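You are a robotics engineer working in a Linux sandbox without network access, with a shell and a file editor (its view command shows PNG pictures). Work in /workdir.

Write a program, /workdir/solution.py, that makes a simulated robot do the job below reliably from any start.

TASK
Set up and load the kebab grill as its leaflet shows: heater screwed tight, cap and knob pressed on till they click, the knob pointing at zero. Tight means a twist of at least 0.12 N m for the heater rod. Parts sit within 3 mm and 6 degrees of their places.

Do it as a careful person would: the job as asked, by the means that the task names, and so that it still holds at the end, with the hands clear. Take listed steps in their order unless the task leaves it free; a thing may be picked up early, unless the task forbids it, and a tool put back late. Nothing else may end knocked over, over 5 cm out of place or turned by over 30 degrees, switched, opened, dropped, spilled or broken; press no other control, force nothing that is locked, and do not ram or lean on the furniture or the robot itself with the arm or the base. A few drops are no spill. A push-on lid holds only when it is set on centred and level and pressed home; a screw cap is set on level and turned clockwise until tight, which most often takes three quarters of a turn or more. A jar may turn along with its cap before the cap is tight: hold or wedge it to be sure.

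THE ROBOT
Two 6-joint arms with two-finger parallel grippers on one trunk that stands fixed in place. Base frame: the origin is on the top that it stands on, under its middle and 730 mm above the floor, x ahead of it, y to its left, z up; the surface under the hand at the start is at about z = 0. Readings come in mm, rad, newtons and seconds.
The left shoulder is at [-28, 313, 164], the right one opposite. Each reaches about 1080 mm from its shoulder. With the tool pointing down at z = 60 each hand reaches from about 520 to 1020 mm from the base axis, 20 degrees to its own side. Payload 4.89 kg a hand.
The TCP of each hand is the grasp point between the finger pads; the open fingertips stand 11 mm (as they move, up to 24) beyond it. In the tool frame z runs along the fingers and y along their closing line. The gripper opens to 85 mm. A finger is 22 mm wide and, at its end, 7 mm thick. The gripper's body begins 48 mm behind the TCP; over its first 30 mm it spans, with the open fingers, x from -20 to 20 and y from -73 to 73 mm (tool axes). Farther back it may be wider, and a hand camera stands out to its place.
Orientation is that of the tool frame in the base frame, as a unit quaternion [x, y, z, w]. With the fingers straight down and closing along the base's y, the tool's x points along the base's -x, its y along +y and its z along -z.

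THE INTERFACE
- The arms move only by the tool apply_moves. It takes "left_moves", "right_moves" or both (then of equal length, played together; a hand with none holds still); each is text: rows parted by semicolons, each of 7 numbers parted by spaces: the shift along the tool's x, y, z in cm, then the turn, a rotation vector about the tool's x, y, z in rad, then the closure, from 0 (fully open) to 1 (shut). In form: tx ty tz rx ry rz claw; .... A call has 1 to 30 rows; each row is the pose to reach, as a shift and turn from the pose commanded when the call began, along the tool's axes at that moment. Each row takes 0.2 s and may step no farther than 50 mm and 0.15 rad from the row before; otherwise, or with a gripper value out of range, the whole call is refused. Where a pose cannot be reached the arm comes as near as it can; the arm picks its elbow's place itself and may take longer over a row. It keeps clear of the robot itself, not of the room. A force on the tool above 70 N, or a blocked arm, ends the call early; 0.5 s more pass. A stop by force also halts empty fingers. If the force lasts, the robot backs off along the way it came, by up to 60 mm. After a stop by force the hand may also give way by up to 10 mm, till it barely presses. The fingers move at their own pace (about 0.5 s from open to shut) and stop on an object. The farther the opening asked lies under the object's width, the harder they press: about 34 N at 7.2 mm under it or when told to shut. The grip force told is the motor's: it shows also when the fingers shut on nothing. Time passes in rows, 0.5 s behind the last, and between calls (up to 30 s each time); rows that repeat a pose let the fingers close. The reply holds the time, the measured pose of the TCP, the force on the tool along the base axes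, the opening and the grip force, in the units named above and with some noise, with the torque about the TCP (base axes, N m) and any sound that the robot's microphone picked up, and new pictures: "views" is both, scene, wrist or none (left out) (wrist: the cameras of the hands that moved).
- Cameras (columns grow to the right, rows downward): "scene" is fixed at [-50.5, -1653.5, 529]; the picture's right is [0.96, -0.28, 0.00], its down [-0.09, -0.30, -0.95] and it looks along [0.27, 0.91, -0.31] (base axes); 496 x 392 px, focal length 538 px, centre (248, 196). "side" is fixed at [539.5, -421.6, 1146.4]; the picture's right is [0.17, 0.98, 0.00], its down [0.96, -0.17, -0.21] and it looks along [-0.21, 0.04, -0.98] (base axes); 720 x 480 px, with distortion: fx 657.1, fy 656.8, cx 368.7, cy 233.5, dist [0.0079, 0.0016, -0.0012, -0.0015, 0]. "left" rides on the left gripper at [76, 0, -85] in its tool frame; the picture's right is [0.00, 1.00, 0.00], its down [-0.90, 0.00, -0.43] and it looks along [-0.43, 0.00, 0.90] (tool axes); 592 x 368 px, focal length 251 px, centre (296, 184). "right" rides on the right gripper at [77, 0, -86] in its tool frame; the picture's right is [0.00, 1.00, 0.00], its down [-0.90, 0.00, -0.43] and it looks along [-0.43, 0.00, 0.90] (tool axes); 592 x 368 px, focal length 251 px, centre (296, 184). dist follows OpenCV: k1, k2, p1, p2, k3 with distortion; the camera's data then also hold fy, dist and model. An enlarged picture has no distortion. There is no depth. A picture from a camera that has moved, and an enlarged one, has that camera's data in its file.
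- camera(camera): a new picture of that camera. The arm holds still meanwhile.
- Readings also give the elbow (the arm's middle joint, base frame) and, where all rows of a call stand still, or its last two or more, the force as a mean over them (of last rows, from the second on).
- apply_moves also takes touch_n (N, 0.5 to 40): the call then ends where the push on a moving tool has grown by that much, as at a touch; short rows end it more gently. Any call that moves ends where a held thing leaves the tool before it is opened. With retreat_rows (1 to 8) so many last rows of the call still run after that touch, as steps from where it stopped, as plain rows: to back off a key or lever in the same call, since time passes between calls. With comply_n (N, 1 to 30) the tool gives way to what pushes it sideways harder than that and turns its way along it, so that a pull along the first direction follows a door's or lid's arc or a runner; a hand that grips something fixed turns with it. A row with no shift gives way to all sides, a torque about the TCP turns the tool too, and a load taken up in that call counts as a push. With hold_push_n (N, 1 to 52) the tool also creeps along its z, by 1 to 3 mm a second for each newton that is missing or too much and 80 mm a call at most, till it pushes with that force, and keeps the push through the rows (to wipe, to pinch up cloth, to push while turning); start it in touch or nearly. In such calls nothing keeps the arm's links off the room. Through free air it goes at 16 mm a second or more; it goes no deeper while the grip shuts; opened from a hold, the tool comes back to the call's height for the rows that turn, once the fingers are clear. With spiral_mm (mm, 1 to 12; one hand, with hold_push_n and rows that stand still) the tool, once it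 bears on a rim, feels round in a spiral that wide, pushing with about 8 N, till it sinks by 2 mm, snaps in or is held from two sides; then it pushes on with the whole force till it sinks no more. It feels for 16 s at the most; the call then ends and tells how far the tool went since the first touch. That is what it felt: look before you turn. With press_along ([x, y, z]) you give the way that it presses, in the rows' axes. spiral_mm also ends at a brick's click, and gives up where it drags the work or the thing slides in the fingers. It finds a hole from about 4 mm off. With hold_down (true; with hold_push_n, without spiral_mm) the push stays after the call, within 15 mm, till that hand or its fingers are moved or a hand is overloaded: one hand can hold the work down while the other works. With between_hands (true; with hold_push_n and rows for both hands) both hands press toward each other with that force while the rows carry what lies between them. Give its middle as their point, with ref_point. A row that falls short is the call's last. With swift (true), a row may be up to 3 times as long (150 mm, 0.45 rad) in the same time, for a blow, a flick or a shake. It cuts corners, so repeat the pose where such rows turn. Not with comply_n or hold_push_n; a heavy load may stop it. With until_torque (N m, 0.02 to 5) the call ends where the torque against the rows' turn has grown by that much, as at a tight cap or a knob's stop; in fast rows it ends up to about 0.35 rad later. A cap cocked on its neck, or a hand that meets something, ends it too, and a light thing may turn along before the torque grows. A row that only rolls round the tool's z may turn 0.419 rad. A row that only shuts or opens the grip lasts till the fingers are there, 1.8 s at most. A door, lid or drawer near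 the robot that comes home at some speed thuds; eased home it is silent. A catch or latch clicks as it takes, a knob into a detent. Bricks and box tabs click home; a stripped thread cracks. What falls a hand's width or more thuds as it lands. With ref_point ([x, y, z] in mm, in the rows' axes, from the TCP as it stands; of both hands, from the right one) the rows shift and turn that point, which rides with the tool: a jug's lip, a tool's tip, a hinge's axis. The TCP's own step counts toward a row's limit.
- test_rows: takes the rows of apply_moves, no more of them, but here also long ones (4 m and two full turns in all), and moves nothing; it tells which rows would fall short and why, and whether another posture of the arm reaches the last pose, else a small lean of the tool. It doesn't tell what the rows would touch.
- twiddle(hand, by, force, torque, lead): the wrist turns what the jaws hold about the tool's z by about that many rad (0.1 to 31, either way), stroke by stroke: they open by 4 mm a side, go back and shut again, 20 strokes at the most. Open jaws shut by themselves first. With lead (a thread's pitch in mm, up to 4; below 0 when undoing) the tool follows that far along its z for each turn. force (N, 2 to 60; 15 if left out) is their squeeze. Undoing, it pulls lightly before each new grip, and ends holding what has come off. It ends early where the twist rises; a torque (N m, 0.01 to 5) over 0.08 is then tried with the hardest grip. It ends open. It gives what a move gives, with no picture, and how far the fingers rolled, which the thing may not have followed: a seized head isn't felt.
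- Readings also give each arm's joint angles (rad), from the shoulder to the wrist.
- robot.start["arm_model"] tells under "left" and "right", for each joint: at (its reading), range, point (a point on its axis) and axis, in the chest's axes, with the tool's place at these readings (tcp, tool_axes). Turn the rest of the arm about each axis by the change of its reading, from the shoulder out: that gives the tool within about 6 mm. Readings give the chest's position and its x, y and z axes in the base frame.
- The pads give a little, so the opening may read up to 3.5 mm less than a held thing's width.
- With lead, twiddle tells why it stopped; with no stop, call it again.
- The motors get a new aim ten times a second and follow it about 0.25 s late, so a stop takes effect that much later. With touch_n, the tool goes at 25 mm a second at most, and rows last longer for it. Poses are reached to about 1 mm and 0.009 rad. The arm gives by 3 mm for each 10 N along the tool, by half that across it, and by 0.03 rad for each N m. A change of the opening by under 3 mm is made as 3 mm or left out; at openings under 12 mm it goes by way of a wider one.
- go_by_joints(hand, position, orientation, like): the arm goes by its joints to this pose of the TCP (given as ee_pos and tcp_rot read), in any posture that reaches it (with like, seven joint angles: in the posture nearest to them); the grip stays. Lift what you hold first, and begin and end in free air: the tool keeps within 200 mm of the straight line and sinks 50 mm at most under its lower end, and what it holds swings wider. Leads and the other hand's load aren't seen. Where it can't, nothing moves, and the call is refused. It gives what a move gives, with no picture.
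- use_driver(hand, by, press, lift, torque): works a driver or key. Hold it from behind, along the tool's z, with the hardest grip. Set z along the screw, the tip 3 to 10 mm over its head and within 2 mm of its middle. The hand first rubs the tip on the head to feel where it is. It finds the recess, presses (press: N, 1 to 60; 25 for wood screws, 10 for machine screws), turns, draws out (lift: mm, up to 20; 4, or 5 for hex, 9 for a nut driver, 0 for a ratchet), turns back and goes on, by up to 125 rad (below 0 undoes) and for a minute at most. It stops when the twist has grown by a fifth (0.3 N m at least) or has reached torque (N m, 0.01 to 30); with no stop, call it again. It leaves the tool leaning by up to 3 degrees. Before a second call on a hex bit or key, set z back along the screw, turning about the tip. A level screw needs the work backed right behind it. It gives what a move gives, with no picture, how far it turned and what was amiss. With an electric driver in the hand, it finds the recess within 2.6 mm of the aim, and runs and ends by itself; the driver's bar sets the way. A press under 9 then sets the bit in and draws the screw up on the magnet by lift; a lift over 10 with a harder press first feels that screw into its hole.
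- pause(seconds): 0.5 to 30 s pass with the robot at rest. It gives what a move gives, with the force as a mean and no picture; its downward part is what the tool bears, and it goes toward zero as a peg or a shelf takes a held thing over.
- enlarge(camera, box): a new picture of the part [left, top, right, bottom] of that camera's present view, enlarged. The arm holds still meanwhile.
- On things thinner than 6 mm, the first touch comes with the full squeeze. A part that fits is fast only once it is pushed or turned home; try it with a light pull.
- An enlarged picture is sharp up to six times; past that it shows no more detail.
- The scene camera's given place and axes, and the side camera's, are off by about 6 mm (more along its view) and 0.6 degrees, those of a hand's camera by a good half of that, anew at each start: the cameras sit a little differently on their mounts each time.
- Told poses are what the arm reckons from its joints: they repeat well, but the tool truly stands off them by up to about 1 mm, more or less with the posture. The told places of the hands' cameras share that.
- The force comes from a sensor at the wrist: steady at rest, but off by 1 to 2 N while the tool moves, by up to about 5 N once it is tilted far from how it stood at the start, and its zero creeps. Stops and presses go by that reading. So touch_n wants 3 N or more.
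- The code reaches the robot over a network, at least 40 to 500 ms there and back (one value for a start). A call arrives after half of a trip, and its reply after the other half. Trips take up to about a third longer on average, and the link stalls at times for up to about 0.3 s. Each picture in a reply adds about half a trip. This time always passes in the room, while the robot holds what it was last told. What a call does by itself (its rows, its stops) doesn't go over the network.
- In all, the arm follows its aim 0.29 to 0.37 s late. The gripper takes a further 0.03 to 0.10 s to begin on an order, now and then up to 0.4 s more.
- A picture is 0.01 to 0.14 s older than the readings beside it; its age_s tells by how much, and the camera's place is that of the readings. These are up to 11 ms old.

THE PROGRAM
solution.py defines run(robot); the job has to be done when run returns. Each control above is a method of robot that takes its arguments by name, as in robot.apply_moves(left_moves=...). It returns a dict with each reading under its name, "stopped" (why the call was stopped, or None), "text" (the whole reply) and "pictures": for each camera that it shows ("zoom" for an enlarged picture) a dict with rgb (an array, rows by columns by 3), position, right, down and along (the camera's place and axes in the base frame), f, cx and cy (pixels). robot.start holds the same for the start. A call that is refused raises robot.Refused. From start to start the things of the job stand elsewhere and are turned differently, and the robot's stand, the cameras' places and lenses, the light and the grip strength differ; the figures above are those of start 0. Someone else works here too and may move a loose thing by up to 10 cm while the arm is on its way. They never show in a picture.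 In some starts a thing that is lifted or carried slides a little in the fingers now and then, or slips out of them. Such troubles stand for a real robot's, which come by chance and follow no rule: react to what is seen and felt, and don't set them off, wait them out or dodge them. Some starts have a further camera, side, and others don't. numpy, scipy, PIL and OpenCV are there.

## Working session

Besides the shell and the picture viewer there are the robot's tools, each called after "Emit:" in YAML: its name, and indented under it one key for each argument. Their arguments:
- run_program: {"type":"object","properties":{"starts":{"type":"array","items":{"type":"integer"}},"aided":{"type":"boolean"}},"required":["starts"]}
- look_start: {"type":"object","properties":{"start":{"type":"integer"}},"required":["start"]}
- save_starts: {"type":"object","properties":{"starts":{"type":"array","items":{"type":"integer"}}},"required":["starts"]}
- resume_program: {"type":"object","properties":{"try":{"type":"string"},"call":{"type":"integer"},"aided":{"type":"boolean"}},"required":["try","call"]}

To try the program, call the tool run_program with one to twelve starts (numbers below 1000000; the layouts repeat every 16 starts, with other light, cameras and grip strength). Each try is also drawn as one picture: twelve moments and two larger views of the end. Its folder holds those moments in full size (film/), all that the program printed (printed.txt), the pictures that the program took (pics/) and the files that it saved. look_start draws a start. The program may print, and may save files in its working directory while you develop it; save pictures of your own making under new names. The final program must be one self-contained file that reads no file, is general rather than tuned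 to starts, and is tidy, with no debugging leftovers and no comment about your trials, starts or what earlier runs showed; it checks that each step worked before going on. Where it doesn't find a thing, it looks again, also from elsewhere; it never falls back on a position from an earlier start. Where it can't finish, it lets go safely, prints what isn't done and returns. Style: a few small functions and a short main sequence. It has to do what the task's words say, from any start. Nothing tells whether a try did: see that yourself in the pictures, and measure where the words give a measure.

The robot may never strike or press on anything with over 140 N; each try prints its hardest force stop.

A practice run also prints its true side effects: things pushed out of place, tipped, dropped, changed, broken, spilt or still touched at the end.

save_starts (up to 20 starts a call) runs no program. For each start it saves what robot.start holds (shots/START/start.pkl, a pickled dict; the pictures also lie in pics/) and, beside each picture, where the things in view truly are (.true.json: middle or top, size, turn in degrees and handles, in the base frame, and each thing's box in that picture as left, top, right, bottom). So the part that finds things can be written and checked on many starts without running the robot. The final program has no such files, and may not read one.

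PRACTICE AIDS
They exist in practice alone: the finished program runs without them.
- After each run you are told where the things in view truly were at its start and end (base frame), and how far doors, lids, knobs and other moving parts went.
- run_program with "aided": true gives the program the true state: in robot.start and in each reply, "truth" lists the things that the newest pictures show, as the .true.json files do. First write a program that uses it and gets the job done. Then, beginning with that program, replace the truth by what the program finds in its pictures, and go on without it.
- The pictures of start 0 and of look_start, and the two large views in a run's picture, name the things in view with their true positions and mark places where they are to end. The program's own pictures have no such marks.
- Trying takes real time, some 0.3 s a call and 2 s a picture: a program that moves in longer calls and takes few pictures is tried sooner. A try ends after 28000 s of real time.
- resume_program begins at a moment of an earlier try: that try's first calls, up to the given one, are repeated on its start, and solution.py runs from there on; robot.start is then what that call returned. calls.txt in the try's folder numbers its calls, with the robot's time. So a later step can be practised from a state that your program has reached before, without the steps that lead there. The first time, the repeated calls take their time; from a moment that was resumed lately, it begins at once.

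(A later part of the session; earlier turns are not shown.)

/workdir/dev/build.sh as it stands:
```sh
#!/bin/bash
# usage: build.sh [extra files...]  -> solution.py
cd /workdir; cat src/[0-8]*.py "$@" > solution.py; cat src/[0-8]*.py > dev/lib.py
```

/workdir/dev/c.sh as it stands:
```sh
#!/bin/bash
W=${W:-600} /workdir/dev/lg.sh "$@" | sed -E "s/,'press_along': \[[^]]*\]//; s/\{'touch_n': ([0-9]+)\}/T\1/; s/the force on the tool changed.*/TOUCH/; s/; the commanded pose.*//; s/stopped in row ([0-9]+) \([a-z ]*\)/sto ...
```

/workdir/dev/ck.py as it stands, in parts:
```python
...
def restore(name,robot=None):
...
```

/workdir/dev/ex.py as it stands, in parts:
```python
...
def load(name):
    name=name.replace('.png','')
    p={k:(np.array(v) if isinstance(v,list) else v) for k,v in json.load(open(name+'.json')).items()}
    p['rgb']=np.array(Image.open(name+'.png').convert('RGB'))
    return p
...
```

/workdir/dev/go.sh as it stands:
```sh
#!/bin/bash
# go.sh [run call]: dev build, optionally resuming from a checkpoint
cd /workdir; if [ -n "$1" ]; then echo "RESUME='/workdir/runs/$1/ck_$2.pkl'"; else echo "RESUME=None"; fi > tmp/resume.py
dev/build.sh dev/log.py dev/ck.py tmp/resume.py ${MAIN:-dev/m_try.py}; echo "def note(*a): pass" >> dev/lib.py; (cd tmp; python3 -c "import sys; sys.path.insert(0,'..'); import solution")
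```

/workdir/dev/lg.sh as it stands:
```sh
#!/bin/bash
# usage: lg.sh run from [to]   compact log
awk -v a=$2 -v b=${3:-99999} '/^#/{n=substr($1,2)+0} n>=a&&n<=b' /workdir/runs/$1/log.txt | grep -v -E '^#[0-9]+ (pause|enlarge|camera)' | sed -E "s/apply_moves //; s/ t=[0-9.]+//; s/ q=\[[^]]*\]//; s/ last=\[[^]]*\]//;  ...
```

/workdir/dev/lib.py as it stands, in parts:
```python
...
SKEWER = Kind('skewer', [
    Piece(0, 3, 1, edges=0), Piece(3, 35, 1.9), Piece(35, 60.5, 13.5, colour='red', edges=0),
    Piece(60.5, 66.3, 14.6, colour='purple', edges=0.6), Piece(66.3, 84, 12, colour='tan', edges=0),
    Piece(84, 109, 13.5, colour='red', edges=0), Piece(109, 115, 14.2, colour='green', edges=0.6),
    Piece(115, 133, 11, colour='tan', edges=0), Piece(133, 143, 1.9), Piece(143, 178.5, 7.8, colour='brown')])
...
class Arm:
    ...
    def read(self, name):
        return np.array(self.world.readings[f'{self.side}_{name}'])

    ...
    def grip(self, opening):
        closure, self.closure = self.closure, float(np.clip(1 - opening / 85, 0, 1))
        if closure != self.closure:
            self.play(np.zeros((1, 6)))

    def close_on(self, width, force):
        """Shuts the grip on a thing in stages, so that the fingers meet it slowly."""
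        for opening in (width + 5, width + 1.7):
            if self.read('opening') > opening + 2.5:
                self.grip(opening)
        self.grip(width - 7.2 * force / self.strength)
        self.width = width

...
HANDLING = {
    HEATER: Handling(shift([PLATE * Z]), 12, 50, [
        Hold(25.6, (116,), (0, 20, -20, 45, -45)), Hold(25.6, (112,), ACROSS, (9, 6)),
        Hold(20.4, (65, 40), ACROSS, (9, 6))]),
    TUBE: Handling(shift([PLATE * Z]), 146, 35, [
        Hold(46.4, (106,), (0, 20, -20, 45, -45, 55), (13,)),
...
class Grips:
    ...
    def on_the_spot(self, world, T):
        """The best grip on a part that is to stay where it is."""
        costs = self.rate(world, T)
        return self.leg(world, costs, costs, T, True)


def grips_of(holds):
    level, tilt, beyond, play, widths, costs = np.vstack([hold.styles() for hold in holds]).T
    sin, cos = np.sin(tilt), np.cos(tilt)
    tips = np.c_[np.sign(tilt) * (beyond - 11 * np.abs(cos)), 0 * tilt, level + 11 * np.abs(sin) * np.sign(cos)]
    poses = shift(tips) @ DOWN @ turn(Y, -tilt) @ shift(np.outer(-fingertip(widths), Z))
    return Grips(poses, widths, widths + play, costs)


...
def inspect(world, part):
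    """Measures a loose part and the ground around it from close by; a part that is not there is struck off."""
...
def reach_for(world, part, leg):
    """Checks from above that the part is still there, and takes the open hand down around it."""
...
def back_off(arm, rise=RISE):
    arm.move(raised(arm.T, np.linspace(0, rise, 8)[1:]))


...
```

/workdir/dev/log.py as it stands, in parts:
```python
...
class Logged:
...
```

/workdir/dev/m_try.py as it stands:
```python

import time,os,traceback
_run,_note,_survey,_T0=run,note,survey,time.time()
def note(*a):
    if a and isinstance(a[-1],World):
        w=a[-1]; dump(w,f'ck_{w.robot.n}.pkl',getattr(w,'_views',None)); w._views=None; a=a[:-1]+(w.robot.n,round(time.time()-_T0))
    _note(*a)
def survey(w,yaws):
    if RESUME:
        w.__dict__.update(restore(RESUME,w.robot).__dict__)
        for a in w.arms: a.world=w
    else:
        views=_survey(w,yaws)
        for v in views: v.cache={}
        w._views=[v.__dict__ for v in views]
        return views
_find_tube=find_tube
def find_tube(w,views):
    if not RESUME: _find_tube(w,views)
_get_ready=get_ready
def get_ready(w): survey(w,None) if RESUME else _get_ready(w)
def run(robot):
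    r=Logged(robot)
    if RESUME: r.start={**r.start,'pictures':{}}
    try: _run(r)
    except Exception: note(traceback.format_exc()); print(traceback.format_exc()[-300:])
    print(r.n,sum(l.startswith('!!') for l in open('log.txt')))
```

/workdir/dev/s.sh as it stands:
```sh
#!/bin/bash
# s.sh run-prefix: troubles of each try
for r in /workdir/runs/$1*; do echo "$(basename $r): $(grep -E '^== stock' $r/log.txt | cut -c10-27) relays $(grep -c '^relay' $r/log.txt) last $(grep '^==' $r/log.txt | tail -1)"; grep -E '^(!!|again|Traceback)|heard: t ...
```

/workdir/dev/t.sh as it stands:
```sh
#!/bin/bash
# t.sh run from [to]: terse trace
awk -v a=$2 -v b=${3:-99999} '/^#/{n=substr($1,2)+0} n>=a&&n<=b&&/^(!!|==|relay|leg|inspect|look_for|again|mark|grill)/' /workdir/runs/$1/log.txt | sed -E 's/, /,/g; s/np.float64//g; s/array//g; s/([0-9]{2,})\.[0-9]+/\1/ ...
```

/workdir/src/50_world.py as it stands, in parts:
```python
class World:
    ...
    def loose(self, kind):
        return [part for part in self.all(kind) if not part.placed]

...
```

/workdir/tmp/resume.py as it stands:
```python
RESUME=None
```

Emit:
run_program:
  starts: [170,184,146,148,149,150]

```text
start 170: the program ran to its end; ended at 3132 s after 1225 calls; force stops 0; side effects: none; picture: runs/055_start170/film.png
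truly, at the start (base frame, mm): grill base middle [293.0, -445.0, 38.0], turned -90.0 degrees; drip cup middle [19.0, -282.0, 9.0], turned 70.0 degrees; lamb skewer middle [100.0, -572.0, 15.0], turned 123.0 degrees; drip cup middle [206.0, -278.0, 19.0], turned -162.0 degrees; lamb skewer middle [139.0, -822.0, 22.0], turned 131.0 degrees; drip cup middle [270.0, -32.0, 19.0], turned 38.0 degrees; lamb skewer middle [118.0, -730.0, 15.0], turned -13.0 degrees; drip cup middle [420.0, -3.0, 9.0], turned 93.0 degrees; lamb skewer middle [319.0, -632.0, 21.0], turned -137.0 degrees; drip cup middle [84.0, -99.0, 9.0], turned -10.0 degrees; lamb skewer middle [233.0, -596.0, 38.0], turned 141.0 degrees; drip cup middle [277.0, -163.0, 19.0], turned 36.0 degrees; lamb skewer middle [381.0, -713.0, 15.0], turned 109.0 degrees; drip cup middle [172.0, -10.0, 14.0], turned -178.0 degrees; lamb skewer middle [173.0, -886.0, 16.0], turned 120.0 degrees; drip cup middle [282.0, -294.0, 19.0], turned -98.0 degrees
truly, at the end (base frame, mm): grill base middle [307.0, -417.0, 38.0], turned -115.0 degrees; drip cup middle [335.0, -504.0, 59.0], turned -85.0 degrees; lamb skewer middle [267.0, -427.0, 139.0], turned -61.0 degrees; drip cup middle [387.0, -485.0, 59.0], turned 107.0 degrees; lamb skewer middle [338.0, -502.0, 139.0], turned 133.0 degrees; drip cup middle [339.0, -357.0, 59.0], turned -119.0 degrees; lamb skewer middle [413.0, -430.0, 139.0], turned 5.0 degrees; drip cup middle [286.0, -376.0, 59.0], turned 21.0 degrees; lamb skewer middle [287.0, -479.0, 139.0], turned -11.0 degrees; drip cup middle [283.0, -481.0, 59.0], turned -90.0 degrees; lamb skewer middle [389.0, -489.0, 139.0], turned 77.0 degrees; drip cup middle [391.0, -380.0, 59.0], turned -63.0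 degrees; lamb skewer middle [390.0, -384.0, 139.0], turned 23.0 degrees; drip cup middle [263.0, -428.0, 59.0], turned -162.0 degrees; lamb skewer middle [283.0, -380.0, 139.0], turned 20.0 degrees; drip cup middle [411.0, -433.0, 59.0], turned -133.0 degrees
The grill is set up and loaded.
1225 5

start 184: the program ran to its end; ended at 2864 s after 1100 calls; force stops 0; side effects: none; picture: runs/055_start184/film.png
truly, at the start (base frame, mm): grill base middle [292.0, -445.0, 38.0], turned -90.0 degrees; drip cup middle [103.0, -239.0, 9.0], turned 168.0 degrees; lamb skewer middle [389.0, -619.0, 15.0], turned 105.0 degrees; drip cup middle [277.0, -281.0, 19.0], turned 131.0 degrees; lamb skewer middle [322.0, -673.0, 21.0], turned 94.0 degrees; drip cup middle [180.0, -184.0, 19.0], turned 87.0 degrees; lamb skewer middle [122.0, -681.0, 15.0], turned 160.0 degrees; drip cup middle [263.0, -204.0, 19.0], turned 90.0 degrees; lamb skewer middle [318.0, -609.0, 21.0], turned -90.0 degrees; drip cup middle [47.0, -129.0, 9.0], turned -80.0 degrees; lamb skewer middle [351.0, -770.0, 15.0], turned -10.0 degrees; drip cup middle [262.0, -78.0, 19.0], turned 152.0 degrees; lamb skewer middle [228.0, -773.0, 42.0], turned 145.0 degrees; drip cup middle [187.0, -61.0, 19.0], turned 90.0 degrees; lamb skewer middle [104.0, -539.0, 15.0], turned 81.0 degrees; drip cup middle [367.0, 36.0, 9.0], turned -140.0 degrees
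truly, at the end (base frame, mm): grill base middle [309.0, -421.0, 38.0], turned -112.0 degrees; drip cup middle [340.0, -508.0, 59.0], turned 62.0 degrees; lamb skewer middle [340.0, -504.0, 139.0], turned 22.0 degrees; drip cup middle [412.0, -432.0, 59.0], turned 82.0 degrees; lamb skewer middle [287.0, -378.0, 139.0], turned -14.0 degrees; drip cup middle [390.0, -380.0, 59.0], turned 88.0 degrees; lamb skewer middle [417.0, -434.0, 139.0], turned -32.0 degrees; drip cup middle [391.0, -486.0, 59.0], turned -96.0 degrees; lamb skewer middle [342.0, -357.0, 139.0], turned -84.0 degrees; drip cup middle [286.0, -381.0, 59.0], turned 22.0 degrees; lamb skewer middle [262.0, -437.0, 139.0], turned 88.0 degrees; drip cup middle [339.0, -359.0, 59.0], turned 43.0 degrees; lamb skewer middle [393.0, -377.0, 139.0], turned -37.0 degrees; drip cup middle [287.0, -486.0, 59.0], turned 38.0 degrees; lamb skewer middle [286.0, -482.0, 139.0], turned -22.0 degrees; drip cup middle [265.0, -433.0, 59.0], turned 50.0 degrees
The grill is set up and loaded.
1100 1

start 146: the program ran to its end; ended at 2339 s after 1031 calls; force stops 0; side effects: grill skewer0 broken; grill skewer1 broken; grill skewer2 broken; picture: runs/055_start146/film.png
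truly, at the start (base frame, mm): grill base middle [343.0, -395.0, 38.0], turned -90.0 degrees; drip cup middle [527.0, -42.0, 9.0], turned -68.0 degrees; lamb skewer middle [403.0, -654.0, 15.0], turned -58.0 degrees; drip cup middle [318.0, -211.0, 19.0], turned 171.0 degrees; lamb skewer middle [352.0, -853.0, 15.0], turned 175.0 degrees; drip cup middle [163.0, -201.0, 9.0], turned -67.0 degrees; lamb skewer middle [227.0, -607.0, 29.0], turned 75.0 degrees; drip cup middle [73.0, -84.0, 9.0], turned 143.0 degrees; lamb skewer middle [148.0, -593.0, 15.0], turned -30.0 degrees; drip cup middle [237.0, -82.0, 19.0], turned 90.0 degrees; lamb skewer middle [401.0, -609.0, 15.0], turned -71.0 degrees; drip cup middle [444.0, 95.0, 9.0], turned 4.0 degrees; lamb skewer middle [153.0, -752.0, 15.0], turned -143.0 degrees; drip cup middle [181.0, 15.0, 14.0], turned 4.0 degrees; lamb skewer middle [163.0, -819.0, 15.0], turned 59.0 degrees; drip cup middle [313.0, -11.0, 19.0], turned 90.0 degrees
truly, at the end (base frame, mm): grill base middle [344.0, -394.0, 38.0], turned -90.0 degrees; drip cup middle [405.0, -326.0, 59.0], turned 147.0 degrees; lamb skewer middle [404.0, -322.0, 139.0], turned -129.0 degrees; drip cup middle [444.0, -422.0, 59.0], turned 79.0 degrees; lamb skewer middle [314.0, -369.0, 139.0], turned -45.0 degrees; drip cup middle [444.0, -367.0, 59.0], turned 26.0 degrees; lamb skewer middle [407.0, -460.0, 139.0], turned 43.0 degrees; drip cup middle [307.0, -366.0, 59.0], turned -73.0 degrees; lamb skewer middle [443.0, -371.0, 139.0], turned -164.0 degrees; drip cup middle [405.0, -462.0, 59.0], turned -160.0 degrees; lamb skewer middle [351.0, -322.0, 139.0], turned -165.0 degrees; drip cup middle [308.0, -423.0, 59.0], turned 5.0 degrees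; lamb skewer middle [352.0, -461.0, 139.0], turned 30.0 degrees; drip cup middle [348.0, -326.0, 59.0], turned 140.0 degrees; lamb skewer middle [312.0, -421.0, 139.0], turned -30.0 degrees; drip cup middle [348.0, -462.0, 59.0], turned 155.0 degrees
The grill is set up and loaded.
1031 2

start 148: the program ran to its end; ended at 2537 s after 1203 calls; force stops 0; side effects: none; picture: runs/055_start148/film.png
truly, at the start (base frame, mm): grill base middle [343.0, -95.0, 38.0], turned -90.0 degrees; drip cup middle [161.0, 31.0, 9.0], turned 89.0 degrees; lamb skewer middle [406.0, -459.0, 25.0], turned 164.0 degrees; drip cup middle [198.0, 207.0, 17.0], turned -84.0 degrees; lamb skewer middle [299.0, -540.0, 15.0], turned -86.0 degrees; drip cup middle [41.0, 266.0, 9.0], turned -119.0 degrees; lamb skewer middle [513.0, -333.0, 22.0], turned -4.0 degrees; drip cup middle [87.0, 90.0, 9.0], turned -102.0 degrees; lamb skewer middle [431.0, -476.0, 15.0], turned 165.0 degrees; drip cup middle [520.0, 236.0, 9.0], turned -104.0 degrees; lamb skewer middle [248.0, -380.0, 16.0], turned 27.0 degrees; drip cup middle [324.0, 153.0, 19.0], turned -147.0 degrees; lamb skewer middle [477.0, -231.0, 15.0], turned 149.0 degrees; drip cup middle [237.0, 289.0, 19.0], turned 90.0 degrees; lamb skewer middle [420.0, -357.0, 27.0], turned 65.0 degrees; drip cup middle [332.0, 327.0, 16.0], turned 76.0 degrees
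truly, at the end (base frame, mm): grill base middle [344.0, -95.0, 38.0], turned -91.0 degrees; drip cup middle [445.0, -68.0, 59.0], turned 113.0 degrees; lamb skewer middle [310.0, -62.0, 139.0], turned 95.0 degrees; drip cup middle [350.0, -27.0, 59.0], turned 105.0 degrees; lamb skewer middle [348.0, -159.0, 139.0], turned 59.0 degrees; drip cup middle [308.0, -122.0, 59.0], turned 167.0 degrees; lamb skewer middle [444.0, -64.0, 139.0], turned 134.0 degrees; drip cup middle [444.0, -125.0, 59.0], turned 171.0 degrees; lamb skewer middle [402.0, -161.0, 139.0], turned 74.0 degrees; drip cup middle [403.0, -165.0, 59.0], turned -120.0 degrees; lamb skewer middle [440.0, -123.0, 139.0], turned 102.0 degrees; drip cup middle [406.0, -28.0, 59.0], turned 145.0 degrees; lamb skewer middle [306.0, -118.0, 139.0], turned 52.0 degrees; drip cup middle [308.0, -66.0, 59.0], turned 0.0 degrees; lamb skewer middle [345.0, -26.0, 139.0], turned -169.0 degrees; drip cup middle [347.0, -164.0, 59.0], turned 9.0 degrees
The grill is set up and loaded.
1203 4

start 149: the program ran to its end; ended at 2414 s after 1021 calls; force stops 0; side effects: none; picture: runs/055_start149/film.png
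truly, at the start (base frame, mm): grill base middle [336.0, -399.0, 38.0], turned -89.0 degrees; drip cup middle [237.0, -225.0, 19.0], turned 90.0 degrees; lamb skewer middle [401.0, -579.0, 15.0], turned 82.0 degrees; drip cup middle [528.0, -88.0, 9.0], turned 102.0 degrees; lamb skewer middle [308.0, -605.0, 31.0], turned -107.0 degrees; drip cup middle [237.0, -154.0, 19.0], turned 90.0 degrees; lamb skewer middle [389.0, -650.0, 16.0], turned -55.0 degrees; drip cup middle [109.0, -307.0, 9.0], turned -160.0 degrees; lamb skewer middle [207.0, -717.0, 25.0], turned -179.0 degrees; drip cup middle [306.0, -27.0, 19.0], turned 41.0 degrees; lamb skewer middle [165.0, -542.0, 15.0], turned -22.0 degrees; drip cup middle [138.0, -210.0, 9.0], turned 97.0 degrees; lamb skewer middle [276.0, -724.0, 51.0], turned 138.0 degrees; drip cup middle [15.0, -115.0, 9.0], turned 107.0 degrees; lamb skewer middle [223.0, -529.0, 23.0], turned -35.0 degrees; drip cup middle [420.0, 70.0, 9.0], turned -75.0 degrees
truly, at the end (base frame, mm): grill base middle [336.0, -396.0, 38.0], turned -86.0 degrees; drip cup middle [438.0, -418.0, 59.0], turned 17.0 degrees; lamb skewer middle [393.0, -319.0, 139.0], turned 18.0 degrees; drip cup middle [346.0, -465.0, 59.0], turned 167.0 degrees; lamb skewer middle [442.0, -414.0, 139.0], turned -109.0 degrees; drip cup middle [402.0, -460.0, 59.0], turned -131.0 degrees; lamb skewer middle [347.0, -461.0, 139.0], turned 34.0 degrees; drip cup middle [434.0, -361.0, 59.0], turned -143.0 degrees; lamb skewer middle [337.0, -324.0, 139.0], turned 18.0 degrees; drip cup middle [336.0, -327.0, 59.0], turned -58.0 degrees; lamb skewer middle [401.0, -457.0, 139.0], turned 154.0 degrees; drip cup middle [392.0, -323.0, 59.0], turned 150.0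 degrees; lamb skewer middle [300.0, -368.0, 139.0], turned 4.0 degrees; drip cup middle [303.0, -427.0, 59.0], turned -81.0 degrees; lamb skewer middle [435.0, -357.0, 139.0], turned 127.0 degrees; drip cup middle [299.0, -371.0, 59.0], turned 142.0 degrees
The grill is set up and loaded.
1021 2

start 150: the program ran to its end; ended at 2610 s after 1152 calls; force stops 0; side effects: none; picture: runs/055_start150/film.png
truly, at the start (base frame, mm): grill base middle [343.0, -145.0, 38.0], turned -90.0 degrees; drip cup middle [122.0, 48.0, 9.0], turned -44.0 degrees; lamb skewer middle [395.0, -484.0, 15.0], turned -43.0 degrees; drip cup middle [150.0, -79.0, 9.0], turned 180.0 degrees; lamb skewer middle [159.0, -282.0, 15.0], turned 107.0 degrees; drip cup middle [330.0, 320.0, 9.0], turned 6.0 degrees; lamb skewer middle [278.0, -584.0, 24.0], turned -138.0 degrees; drip cup middle [297.0, 138.0, 19.0], turned -32.0 degrees; lamb skewer middle [160.0, -173.0, 15.0], turned -19.0 degrees; drip cup middle [289.0, 235.0, 19.0], turned -76.0 degrees; lamb skewer middle [276.0, -258.0, 41.0], turned 142.0 degrees; drip cup middle [102.0, 146.0, 9.0], turned 72.0 degrees; lamb skewer middle [426.0, -345.0, 15.0], turned 159.0 degrees; drip cup middle [113.0, 266.0, 9.0], turned 48.0 degrees; lamb skewer middle [330.0, -468.0, 25.0], turned 113.0 degrees; drip cup middle [481.0, 305.0, 9.0], turned -66.0 degrees
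truly, at the end (base frame, mm): grill base middle [343.0, -143.0, 38.0], turned -91.0 degrees; drip cup middle [405.0, -76.0, 59.0], turned 0.0 degrees; lamb skewer middle [311.0, -114.0, 139.0], turned -19.0 degrees; drip cup middle [444.0, -117.0, 59.0], turned 124.0 degrees; lamb skewer middle [344.0, -76.0, 139.0], turned 59.0 degrees; drip cup middle [345.0, -211.0, 59.0], turned -53.0 degrees; lamb skewer middle [406.0, -210.0, 139.0], turned 110.0 degrees; drip cup middle [442.0, -174.0, 59.0], turned 73.0 degrees; lamb skewer middle [439.0, -175.0, 139.0], turned 103.0 degrees; drip cup middle [401.0, -212.0, 59.0], turned -91.0 degrees; lamb skewer middle [346.0, -208.0, 139.0], turned -146.0 degrees; drip cup middle [349.0, -75.0, 59.0], turned -107.0 degrees; lamb skewer middle [447.0, -120.0, 139.0], turned 178.0 degrees; drip cup middle [306.0, -171.0, 59.0], turned -89.0 degrees; lamb skewer middle [304.0, -174.0, 139.0], turned 121.0 degrees; drip cup middle [307.0, -114.0, 59.0], turned -120.0 degrees
The grill is set up and loaded.
1152 4
```

```bash
cd /workdir/dev; ./s.sh 055; grep strength ../runs/055_start*/log.txt | awk -F: '{printf "%s %s; ", substr($1,13,8), $2}'; echo; cat > grips.py <<'E'
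import re,sys,glob
for r in sorted(sum((glob.glob(f'/workdir/runs/{a}*') for a in sys.argv[1:]),[])):
    try: L=open(r+'/log.txt').read().split('\n')
    except OSError: continue
    st=[l.split()[1] for l in L if l.startswith('strength')]; out=[]; cur=None; kind=None
    for l in L:
        if l.startswith('check '): kind=l.split()[1]; cur=[]; out.append((kind,cur))
        elif cur is not None and (m:=re.match(r'#(\d+) apply_moves (\w+).*last=\[.* ([\d.]+)\] t=.* o=([\d.]+) g=([\d.]+)',l)):
            if float(m[5])>3: cur.append((int(m[1]),float(m[4]),float(m[5])))
    meat=[f"{c[0][0]}:o{min(x[1] for x in c):.0f}-{max(x[1] for x in c):.0f} g{max(x[2] for x in c):.0f}" for k,c in out if k=='skewer' and c and c[0][1]>20]
    hand=[round(max(x[2] for x in c)) for k,c in out if k=='skewer' and c and c[0][1]<=20]
    print(r.split('/')[-1],st,'meat',meat,'handle',hand and (min(hand),max(hand)))
E
python3 grips.py 055 054 052 051
```

```text
055_start146: [1, 1, 1, 8, 1, 8] relays 7 last == knob 0 1028 2358
231 cup is not in hand;415 no way to move cup;again: skewer does not go down;

055_start148: [1, 1, 1, 8, 1, 8] relays 7 last == knob 0 1199 2521
242 cup is not in hand;308 cup is not in hand;again: cup does not go down;again: skewer does not go down;962 skewer is not in hand;1019 a skewer is not where it was seen;

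055_start149: [1, 1, 1, 8, 1, 8] relays 9 last == knob 0 1018 2489
742 fingers met something beside skewer;759 fingers met something beside skewer;

055_start150: [1, 1, 1, 8, 1, 8] relays 15 last == knob 0 1149 2652
124 no free place for skewer;414 cup is not in hand;#833 THUD;833 right HELD held thing left tool;930 skewer is not in hand;

055_start170: [1, 1, 1, 8, 1, 8] relays 9 last == knob 0 1222 2979
365 cup is not in hand;656 fingers met something beside skewer;680 skewer is not in hand;#802 THUD;802 left HELD held thing left tool;835 fingers met something beside skewer;

055_start184: [1, 1, 1, 8, 1, 8] relays 11 last == knob 0 1097 2804
770 skewer is not in hand;

start146 strength 25.8; start146 strength 24.6; start148 strength 26.8; start148 strength 28.4; start149 strength 40.2; start149 strength 44.0; start150 strength 34.0; start150 strength 35.1; start170 strength 34.2; start170 strength 34.8; start184 strength 20.5; start184 strength 20.2; 
051_start130 ['30.9', '31.1'] meat ['503:o29-29 g19', '563:o29-29 g18', '622:o28-28 g14', '774:o26-27 g33'] handle (18, 25)
051_start131 ['43.2', '46.7'] meat ['554:o29-30 g14', '615:o30-30 g12', '735:o30-30 g10', '792:o29-29 g13', '855:o29-29 g10'] handle (17, 20)
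051_start134 ['41.8', '41.7'] meat ['536:o29-29 g17', '909:o29-29 g15'] handle (20, 23)
051_start144 ['22.7', '23.7'] meat ['625:o29-29 g18', '679:o29-29 g20', '789:o28-28 g16', '900:o28-28 g16'] handle (20, 30)
051_start145 ['29.0', '28.6'] meat ['486:o28-28 g14', '548:o29-29 g15', '805:o29-29 g17'] handle (18, 22)
051_start152 ['32.3', '33.3'] meat ['545:o29-29 g15', '636:o29-29 g12', '762:o29-29 g13', '918:o28-28 g10', '984:o29-29 g14'] handle (16, 19)
052_start132 ['43.7', '44.9'] meat ['532:o30-30 g16', '776:o28-28 g9', '849:o30-30 g15'] handle (16, 22)
052_start135 ['36.0', '32.5'] meat ['629:o28-28 g13', '691:o29-29 g13', '817:o29-29 g13'] handle (18, 24)
052_start137 ['33.4', '28.9'] meat ['583:o28-28 g12', '643:o28-28 g16', '701:o29-29 g18', '824:o29-29 g16'] handle (18, 20)
052_start138 ['34.4', '30.2'] meat ['765:o28-28 g17', '1059:o28-28 g13', '1159:o28-28 g14', '1405:o28-28 g16'] handle (21, 26)
052_start139 ['42.5', '40.2'] meat ['547:o28-28 g8', '607:o28-28 g11', '665:o28-28 g9', '722:o29-29 g15', '953:o28-28 g11'] handle (19, 23)
052_start142 ['24.4', '24.9'] meat ['658:o29-29 g18', '719:o28-28 g15', '831:o28-28 g17'] handle (18, 20)
054_start154 ['42.7', '40.3'] meat ['609:o30-30 g18', '669:o28-28 g9', '706:o29-29 g20', '952:o28-28 g14', '1100:o29-29 g19'] handle (21, 27)
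054_start168 ['51.3', '51.6'] meat ['543:o30-30 g15', '631:o28-28 g11', '695:o29-29 g14', '848:o29-29 g15'] handle (18, 24)
055_start146 ['25.8', '24.6'] meat ['533:o29-29 g24', '592:o28-28 g19', '650:o28-28 g21'] handle (18, 21)
055_start148 ['26.8', '28.4'] meat ['570:o29-29 g20', '638:o28-28 g16', '772:o29-29 g20', '836:o28-28 g16', '929:o29-29 g20', '1093:o29-29 g20'] handle (19, 23)
055_start149 ['40.2', '44.0'] meat ['527:o30-30 g16', '785:o28-28 g14', '843:o28-28 g10'] handle (17, 24)
055_start150 ['34.0', '35.1'] meat ['598:o29-29 g20', '902:o28-29 g18', '1001:o29-29 g19'] handle (21, 27)
055_start170 ['34.2', '34.8'] meat ['631:o28-28 g16', '768:o28-28 g16'] handle (21, 27)
055_start184 ['20.5', '20.2'] meat ['532:o28-28 g23', '627:o28-28 g19', '685:o28-29 g24', '862:o28-28 g19'] handle (15, 20)
```

View /workdir/runs/055_start146/film.png

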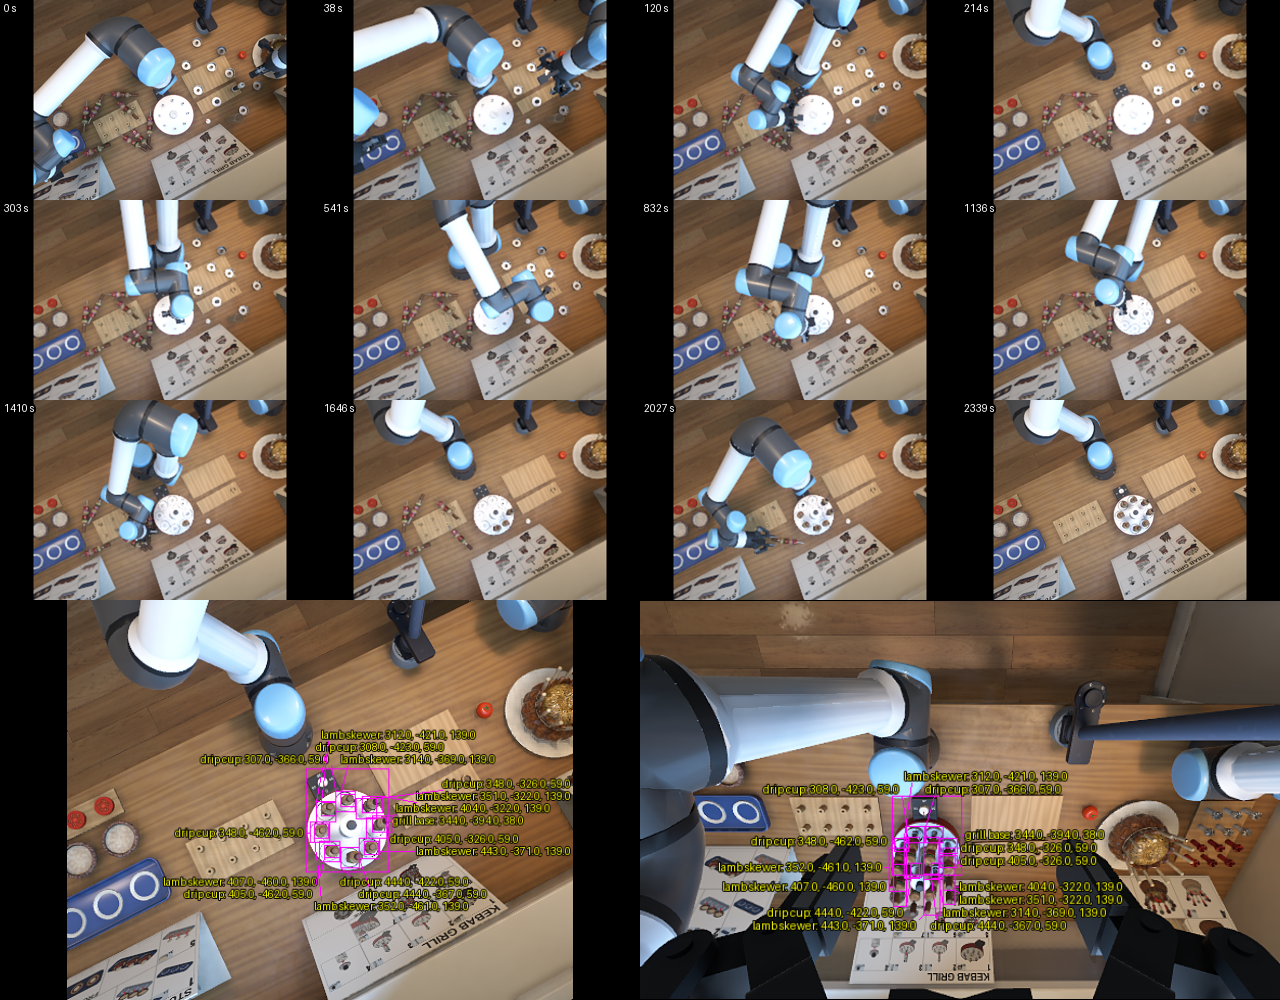

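```bash
cd /workdir/dev; W=3500 ./t.sh 055_start146 480 1000; W=2500 C=150 ./c.sh 055_start146 527 545; grep -iE "heard: " ../runs/055_start146/log.txt | sed -E 's/^(#[0-9]+).*(heard: [a-z ,]*).*/\1 \2/' | tr '\n' ';' | cut -c1-600; cat ../runs/055_start146/printed.txt; grep -l -i broken /workdir/runs/*/printed.txt
```

```text
== cup 1 481 1099;i cup [73,-83,0] [0,0,1] 0.7;leg 3.4 left [0,0.3,-0.9] 66;== cup 0 514 1203;i sk [102,-671,14] [0.5,0.8,0] 0.4;INF;relay 19 right [-0.9,0,0.4] [490,53,14] [0,-1,0];i sk [490,55,14] [0,-1,0] 0.4;leg 2.2 left [-0.6,0,-0.7] 30;== sk 7 574 1334;i sk [295,-489,14] [0.8,-0.4,0] 0.4;INF;relay 17 right [-0.9,-0.2,0] [627,-108,14] [-0.8,0.5,0];i sk [631,-104,14] [-0.8,0.4,0] 0.3;leg 3.2 right [-0.6,0,-0.7] 30;== sk 6 632 1472;i sk [328,-701,14] [0.8,0.5,0] 0.4;INF;relay 14 right [-0.9,-0.2,0] [597,-79,14] [-0.8,-0.5,0];i sk [597,-77,14] [-0.8,-0.5,0] 0.4;leg 2.5 left [-0.6,0,-0.7] 30;== sk 5 697 1619;i sk [317,-638,14] [0.9,0.3,0] 0.4;INF;relay 4.8 right [-1,0,0] [504,-556,14] [-0.5,-0.8,0];i sk [505,-554,14] [-0.5,-0.8,0] 0.3;leg 2.8 right [-0.6,0,-0.7] 30;== sk 4 755 1755;i sk [147,-640,10] [0.9,0.3,0.2] 0.4;leg 2.4 right [-0.5,-0.3,-0.7] 30;== sk 3 786 1817;i sk [209,-821,14] [-0.6,0.7,0] 0.4;INF;relay 7.3 right [-0.9,0.2,0] [504,-496,14] [-0.5,-0.8,0];i sk [505,-496,14] [-0.5,-0.8,0] 0.3;leg 2.9 right [-0.6,0,-0.7] 30;== sk 2 842 1940;i sk [346,-941,14] [0,1,0] 0.4;INF;relay 7.1 right [-0.9,-0.2,0] [474,-496,14] [-0.5,-0.8,0];i sk [487,-503,14] [-0.5,-0.8,0] 0.4;leg 3.1 right [-0.6,0,-0.7] 30;again: the sk does not go down;== sk 1 916 2100;i sk [87,-771,14] [0.8,-0.5,0] 0.4;INF;relay 9.9 right [-0.9,0.2,0] [504,-466,14] [-0.5,-0.8,0];i sk [507,-465,14] [-0.5,-0.8,0] 0.3;leg 5.4 right [-0.5,0,-0.8] 30;== sk 0 978 2231;i knob [491,-241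,0] [0,0,1] 0.8;leg 8.5 left [0,0,-1] 44;

check skewer 0.42 [1.56,0.82,0.0]
#529 right T6 rows=12 p=[116.8,-648.8,53.2] F=[-1.4,1.4,1.3] M=[-0.24,-0.15,-0.1] o=41.6 g=0.1
#530 right T4 rows=11 p=[116.6,-649.2,33.2] F=[-1.1,1.4,1.3] M=[-0.24,-0.1,-0.07] o=41.6 g=0.0
#531 right  rows=1 p=[116.6,-649.3,33.2] F=[-1.0,1.1,1.3] M=[-0.21,-0.1,-0.06] o=35.5 g=0.1
#532 right  rows=1 p=[116.6,-649.3,33.2] F=[-1.1,1.2,1.0] M=[-0.2,-0.11,-0.06] o=31.7 g=0.1
#533 right  rows=1 p=[116.6,-649.3,33.2] F=[-1.3,1.0,1.4] M=[-0.17,-0.15,-0.06] o=28.8 g=23.9
#534 right T10 rows=3 p=[116.9,-646.4,45.3] F=[-1.2,1.5,-0.2] M=[-0.27,-0.12,-0.11] o=28.8 g=19.8
#535 right  rows=5 p=[116.9,-648.7,108.3] F=[-0.4,0.8,-0.2] M=[-0.19,-0.01,-0.05] o=28.8 g=19.4
#536 right  rows=21 p=[422.4,-671.7,340.7] F=[-0.7,-0.9,-0.7] M=[0.09,-0.15,0.02] o=28.8 g=19.6
#537 right  rows=20 p=[568.0,-244.0,612.3] F=[-1.8,-0.9,-1.2] M=[0.1,-0.31,0.04] o=28.8 g=19.2
#538 right  rows=22 p=[489.5,26.1,106.8] F=[0.3,-3.1,-1.4] M=[0.41,0.01,-0.02] o=28.8 g=19.9
#539 right T5 rows=12 p=[490.2,28.4,51.3] F=[-0.3,-2.6,-1.7] M=[0.33,-0.07,0.02] o=28.8 g=19.2
#540 right T3 rows=13 p=[490.2,29.1,33.4] F=[0.4,-2.2,-0.1] M=[0.21,-0.01,-0.01] o=28.8 g=19.2 | stop13: TOUCH
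#541 right  rows=1 p=[490.2,29.1,33.3] F=[0.0,-1.9,-0.6] M=[0.2,-0.03,-0.01] o=40.6 g=0.0
#542 right  rows=7 p=[490.2,28.3,108.5] F=[-0.1,-2.5,-1.0] M=[0.26,-0.04,-0.01] o=40.6 g=0.0
#543 right  rows=5 p=[520.4,-9.5,162.0] F=[-0.1,-1.6,-0.6] M=[0.19,-0.03,-0.01] o=40.6 g=0.1
#544 right  rows=1 p=[520.5,-9.5,162.1] F=[0.4,-1.7,-0.4] M=[0.22,0.03,-0.02] o=85.1 g=0.1
#213 heard: snap;#1020 heard: snap;
The grill is set up and loaded.
1031 2
```

```bash
cd /workdir; printf 'def run(robot):\n    pass\n' > solution.py
```

```text
(no output)
```

Emit:
resume_program:
  try: "055_start146"
  call: 697

```text
start 146: the program ran to its end; ended at 1638 s after 0 calls; force stops 0; side effects: grill skewer0 broken; picture: runs/056_start146/film.png
truly, at the start (base frame, mm): grill base middle [343.0, -395.0, 38.0], turned -90.0 degrees; drip cup middle [527.0, -42.0, 9.0], turned -68.0 degrees; lamb skewer middle [403.0, -654.0, 15.0], turned -58.0 degrees; drip cup middle [318.0, -211.0, 19.0], turned 171.0 degrees; lamb skewer middle [352.0, -853.0, 15.0], turned 175.0 degrees; drip cup middle [163.0, -201.0, 9.0], turned -67.0 degrees; lamb skewer middle [227.0, -607.0, 29.0], turned 75.0 degrees; drip cup middle [73.0, -84.0, 9.0], turned 143.0 degrees; lamb skewer middle [148.0, -593.0, 15.0], turned -30.0 degrees; drip cup middle [237.0, -82.0, 19.0], turned 90.0 degrees; lamb skewer middle [401.0, -609.0, 15.0], turned -71.0 degrees; drip cup middle [444.0, 95.0, 9.0], turned 4.0 degrees; lamb skewer middle [153.0, -752.0, 15.0], turned -143.0 degrees; drip cup middle [181.0, 15.0, 14.0], turned 4.0 degrees; lamb skewer middle [163.0, -819.0, 15.0], turned 59.0 degrees; drip cup middle [313.0, -11.0, 19.0], turned 90.0 degrees
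truly, at the end (base frame, mm): grill base middle [344.0, -394.0, 38.0], turned -90.0 degrees; drip cup middle [405.0, -326.0, 59.0], turned 147.0 degrees; lamb skewer middle [404.0, -324.0, 139.0], turned -129.0 degrees; drip cup middle [444.0, -422.0, 59.0], turned 79.0 degrees; lamb skewer middle [352.0, -853.0, 15.0], turned 175.0 degrees; drip cup middle [444.0, -367.0, 59.0], turned 26.0 degrees; lamb skewer middle [227.0, -607.0, 29.0], turned 75.0 degrees; drip cup middle [307.0, -366.0, 59.0], turned -73.0 degrees; lamb skewer middle [442.0, -371.0, 139.0], turned -164.0 degrees; drip cup middle [405.0, -463.0, 59.0], turned -160.0 degrees; lamb skewer middle [401.0, -608.0, 15.0], turned -71.0 degrees; drip cup middle [308.0, -423.0, 59.0], turned 5.0 degrees; lamb skewer middle [153.0, -752.0, 15.0], turned -143.0 degrees; drip cup middle [348.0, -326.0, 59.0], turned 140.0 degrees; lamb skewer middle [163.0, -819.0, 15.0], turned 59.0 degrees; drip cup middle [348.0, -462.0, 59.0], turned 155.0 degrees
```

```bash
cd /workdir/dev; f(){ W=9000 C=130 ./c.sh 055_start146 $1 $2 | grep -E '^#|^(depth|gap|again)' | sed -E 's/ M=\[[^]]*\]//; s/rows=/r/; s/ right / R /; s/ left / L /' | awk '/g=([4-9]|[1-9][0-9])\./||!/^#/||prev{print} {prev=/g=([4-9]|[1-9][0-9])\./}'; echo; }; echo whole 3; f 548 574; echo broken 0; f 646 697; echo broken 2; f 755 786
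```

```text
whole 3
#562 L  r1 p=[490.9,-115.9,25.4] F=[0.0,0.5,0.6] o=14.4 g=17.8
#563 L T10 r3 p=[490.8,-116.0,38.2] F=[0.1,0.7,-1.3] o=14.4 g=17.4
#564 L  r5 p=[490.9,-116.2,100.5] F=[-0.1,0.7,-1.3] o=14.4 g=17.9
#565 L  r19 p=[438.8,-356.1,377.5] F=[-0.6,1.1,-1.3] o=14.4 g=17.9
#566 L  r6 p=[439.9,-356.2,268.2] F=[-1.3,1.3,-0.8] o=14.4 g=17.4
#569 L T8 r3 p=[438.8,-355.8,253.0] F=[-0.8,1.1,-0.6] o=14.4 g=17.4
#570 L T3 r23 p=[439.4,-355.5,219.0] F=[-1.1,0.9,0.9] o=14.4 g=17.5 | stop21: TOUCH
gap -1.32
depth [0.04,0.23,-1.32]

broken 0
#650 R  r1 p=[402.5,-658.5,30.3] F=[-0.5,0.5,0.6] o=27.5 g=21.0
#651 R T10 r3 p=[403.0,-658.8,41.9] F=[-0.3,1.2,-0.4] o=27.5 g=20.6
#652 R  r5 p=[402.3,-658.5,105.5] F=[-0.4,1.1,-0.8] o=27.5 g=20.9
#653 R  r16 p=[469.9,-668.7,490.5] F=[-1.4,-1.4,-1.2] o=27.5 g=20.7
#654 R  r23 p=[479.8,-255.0,213.1] F=[0.4,-2.9,-1.9] o=27.5 g=20.4
#655 R  r9 p=[466.7,-79.6,139.9] F=[-0.5,-2.0,-0.3] o=27.5 g=20.8
#656 R  r5 p=[518.4,-113.8,106.1] F=[-0.3,-1.1,-1.1] o=27.5 g=20.5
#657 R T5 r12 p=[521.1,-119.5,48.1] F=[-0.7,-1.5,-0.6] o=27.5 g=20.5
#658 R T3 r13 p=[520.2,-119.3,33.7] F=[-0.3,-2.2,-0.9] o=27.5 g=21.2 | stop12: TOUCH
#659 R  r1 p=[520.3,-119.3,33.8] F=[-0.8,-2.0,-0.6] o=40.6 g=0.0
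#678 L  r1 p=[450.9,-164.2,26.0] F=[1.1,1.0,-0.2] o=14.4 g=19.1
#679 L T10 r3 p=[450.9,-164.1,37.8] F=[0.8,0.9,-1.8] o=14.4 g=18.7
#680 L  r5 p=[450.9,-164.4,101.7] F=[0.8,0.9,-2.1] o=14.4 g=18.5
#681 L  r21 p=[401.0,-314.9,317.7] F=[-1.2,0.8,-1.3] o=14.4 g=18.8
#682 L  r4 p=[403.3,-315.2,268.3] F=[-1.1,0.8,-0.3] o=14.4 g=18.9
#685 L T8 r3 p=[400.0,-315.0,253.3] F=[-0.9,0.8,-0.6] o=14.4 g=18.4
#686 L T8 r1 p=[400.8,-315.6,253.1] F=[-1.0,0.6,-0.4] o=14.4 g=18.4
#687 L T8 r1 p=[400.8,-315.5,252.7] F=[-0.9,0.7,-0.7] o=14.4 g=18.4
#690 L T8 r1 p=[399.9,-314.0,253.6] F=[-0.7,0.6,-0.8] o=14.4 g=18.6
#691 L T8 r1 p=[399.7,-314.1,252.2] F=[-0.8,0.8,-0.5] o=14.4 g=18.6
#692 L T8 r1 p=[400.2,-314.3,252.5] F=[-1.2,0.8,-0.9] o=14.4 g=18.4
#693 L T3 r23 p=[400.2,-314.9,217.9] F=[-0.9,0.4,0.6] o=14.4 g=18.6 | stop20: TOUCH
gap -1.58
depth [0.2,-0.51,-1.58]

broken 2
#772 R  r1 p=[300.1,-580.4,56.5] F=[0.5,1.1,0.1] o=14.4 g=17.7
#773 R T10 r3 p=[300.1,-580.3,68.1] F=[0.4,1.3,-0.4] o=14.4 g=18.6
#774 R  r5 p=[300.7,-580.5,131.8] F=[0.1,1.5,-0.9] o=14.4 g=18.0
#775 R  r15 p=[397.5,-471.5,378.3] F=[-2.1,2.6,0.3] o=14.4 g=18.3
#776 R  r6 p=[397.9,-470.5,268.9] F=[-1.7,2.4,0.9] o=14.4 g=18.1
#779 R T8 r3 p=[398.3,-471.8,253.2] F=[-1.5,2.7,1.1] o=14.4 g=18.1
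#780 R T8 r1 p=[399.7,-471.5,253.5] F=[-1.7,2.1,0.6] o=14.4 g=17.5
#781 R T8 r1 p=[398.1,-471.9,253.5] F=[-1.7,2.3,0.8] o=14.4 g=17.9
#782 R T3 r23 p=[398.6,-471.5,221.8] F=[-1.9,1.7,1.5] o=14.4 g=17.8 | stop19: TOUCH
gap 1.4
depth [-0.14,-0.1,1.4]
```

```bash
cd /workdir/dev; grep -E '^#(76[9]|77[0-2]|56[0-2]|67[6-8]) ' ../runs/055_start146/log.txt | sed -E 's/ q=\[[^]]*\]//; s/ M=\[[^]]*\]//' | cut -c1-220; python3 - <<'E'
import json,glob
f=glob.glob('/workdir/shots/2/pics/*side*.true.json')+glob.glob('/workdir/shots/2/pics/*.true.json')
t=json.load(open(f[0])); print(t.keys()); print([x for x in t['things'] if 'skewer' in x['name']][0])
E
ls; cat > m_exp.py <<'E'

def run(robot):
    r=Logged(robot); r.start={**r.start,'pictures':{}}
    w=restore('/workdir/runs/055_start146/ck_697.pkl',r)
    for part in w.loose(SKEWER):
        try:
            inspect(w,part)
            leg=grips_of(HANDLING[SKEWER].holds[:2]).on_the_spot(w,part.T)
            reach_for(w,part,leg); a=leg.arm; out=[]
            for _ in range(4):
                a.close_on(leg.width,22); out.append((float(a.read('opening')),float(a.read('gripper_force')))); a.grip(leg.opening)
            back_off(a)
            print(np.round(part.middle),out)
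        except Trouble as t: print(np.round(part.middle),t)
E
MAIN=dev/m_exp.py ./go.sh
```

```text
#560 apply_moves left  rows=1 last=[0.00 0.00 0.00 0.00 0.00 0.00 0.75] t=1335.9 p=[490.9, -115.9, 25.5] F=[0.2, 0.6, 0.4] o=21.8 g=0.1 | 
#561 apply_moves left  rows=1 last=[0.00 0.00 0.00 0.00 0.00 0.00 0.79] t=1336.9 p=[490.9, -115.9, 25.4] F=[0.1, 0.8, 0.3] o=17.6 g=0.1 | 
#562 apply_moves left  rows=1 last=[0.00 0.00 0.00 0.00 0.00 0.00 0.88] t=1339.2 p=[490.9, -115.9, 25.4] F=[0.0, 0.5, 0.6] o=14.4 g=17.8 | 
#676 apply_moves left  rows=1 last=[0.00 0.00 0.00 0.00 0.00 0.00 0.75] t=1603.4 p=[450.4, -163.7, 26.0] F=[0.9, 0.6, -0.4] o=20.8 g=0.1 | 
#677 apply_moves left  rows=1 last=[0.00 0.00 0.00 0.00 0.00 0.00 0.79] t=1605.1 p=[450.4, -163.7, 26.0] F=[1.0, 0.7, -0.5] o=17.6 g=0.1 | 
#678 apply_moves left  rows=1 last=[0.00 0.00 0.00 0.00 0.00 0.00 0.88] t=1607.1 p=[450.9, -164.2, 26.0] F=[1.1, 1.0, -0.2] o=14.4 g=19.1 | 
#769 apply_moves right {'touch_n': 4} rows=12 last=[-1.41 0.02 1.85 0.00 -0.00 -0.00 0.65] t=1798.8 p=[300.3, -580.4, 56.7] F=[0.3, 1.2, -0.2] o=30.1 g=0.0 | 
#770 apply_moves right  rows=1 last=[0.00 0.00 0.00 0.00 0.00 0.00 0.75] t=1799.8 p=[300.1, -580.4, 56.8] F=[0.2, 1.2, -0.1] o=21.1 g=0.1 | 
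#771 apply_moves right  rows=1 last=[0.00 0.00 0.00 0.00 0.00 0.00 0.79] t=1800.8 p=[300.1, -580.4, 56.7] F=[-0.1, 1.2, 0.1] o=17.9 g=0.1 | 
#772 apply_moves right  rows=1 last=[0.00 0.00 0.00 0.00 0.00 0.00 0.89] t=1803.3 p=[300.1, -580.4, 56.5] F=[0.5, 1.1, 0.1] o=14.4 g=17.7 | 
dict_keys(['time_s', 'things'])
{'name': 'lamb skewer', 'centre': [403.0, -654.0, 15.0], 'size': [31.0, 29.0, 178.0], 'yaw': -58.0, 'tilt': 90, 'foot_top_z': [-6.0, 36.0], 'box': [476, 170, 499, 233]}
__pycache__
_a.py
_b.py
_e.py
_k.py
bench_route.py
body.py
build.sh
c.sh
cases.py
ck.py
data.py
ed.py
ex.py
final.py
fits.py
go.sh
grips.py
hands.py
keep.py
kin.py
lg.sh
lib.py
log.py
m_collect.py
m_stock.py
m_survey.py
m_test.py
m_try.py
m_x.py
m_y.py
m_z.py
mont.py
replay.py
s.sh
st.py
t.sh
why.py
```

Emit:
resume_program:
  try: "055_start146"
  call: 697

```text
start 146: the program ran to its end; ended at 1903 s after 154 calls; force stops 0; side effects: grill skewer0 broken; grill skewer1 broken; grill skewer2 broken; picture: runs/057_start146/film.png
truly, at the start (base frame, mm): grill base middle [343.0, -395.0, 38.0], turned -90.0 degrees; drip cup middle [527.0, -42.0, 9.0], turned -68.0 degrees; lamb skewer middle [403.0, -654.0, 15.0], turned -58.0 degrees; drip cup middle [318.0, -211.0, 19.0], turned 171.0 degrees; lamb skewer middle [352.0, -853.0, 15.0], turned 175.0 degrees; drip cup middle [163.0, -201.0, 9.0], turned -67.0 degrees; lamb skewer middle [227.0, -607.0, 29.0], turned 75.0 degrees; drip cup middle [73.0, -84.0, 9.0], turned 143.0 degrees; lamb skewer middle [148.0, -593.0, 15.0], turned -30.0 degrees; drip cup middle [237.0, -82.0, 19.0], turned 90.0 degrees; lamb skewer middle [401.0, -609.0, 15.0], turned -71.0 degrees; drip cup middle [444.0, 95.0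, 9.0], turned 4.0 degrees; lamb skewer middle [153.0, -752.0, 15.0], turned -143.0 degrees; drip cup middle [181.0, 15.0, 14.0], turned 4.0 degrees; lamb skewer middle [163.0, -819.0, 15.0], turned 59.0 degrees; drip cup middle [313.0, -11.0, 19.0], turned 90.0 degrees
truly, at the end (base frame, mm): grill base middle [344.0, -394.0, 38.0], turned -90.0 degrees; drip cup middle [405.0, -326.0, 59.0], turned 147.0 degrees; lamb skewer middle [404.0, -324.0, 139.0], turned -129.0 degrees; drip cup middle [444.0, -422.0, 59.0], turned 79.0 degrees; lamb skewer middle [354.0, -853.0, 15.0], turned 175.0 degrees; drip cup middle [444.0, -367.0, 59.0], turned 26.0 degrees; lamb skewer middle [224.0, -607.0, 28.0], turned 79.0 degrees; drip cup middle [307.0, -366.0, 59.0], turned -73.0 degrees; lamb skewer middle [442.0, -371.0, 139.0], turned -164.0 degrees; drip cup middle [405.0, -463.0, 59.0], turned -160.0 degrees; lamb skewer middle [402.0, -608.0, 15.0], turned -71.0 degrees; drip cup middle [308.0, -423.0, 59.0], turned 5.0 degrees; lamb skewer middle [154.0, -751.0, 15.0], turned -143.0 degrees; drip cup middle [348.0, -326.0, 59.0], turned 140.0 degrees; lamb skewer middle [163.0, -819.0, 15.0], turned 59.0 degrees; drip cup middle [348.0, -462.0, 59.0], turned 155.0 degrees
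[ 227. -606.   30.] [(14.4, 18.5), (14.4, 18.5), (14.4, 18.6), (14.4, 19.3)]
[ 401. -607.   15.] [(14.7, 18.8), (14.4, 18.5), (14.7, 18.3), (14.4, 18.4)]
[ 156. -752.   15.] [(15.4, 20.1), (15.4, 21.9), (15.4, 22.0), (15.4, 22.4)]
[ 163. -818.   15.] [(14.4, 18.4), (14.4, 18.5), (14.4, 17.8), (14.4, 18.6)]
[ 353. -854.   15.] [(14.4, 18.4), (14.4, 18.1), (14.1, 19.0), (14.1, 18.7)]
```

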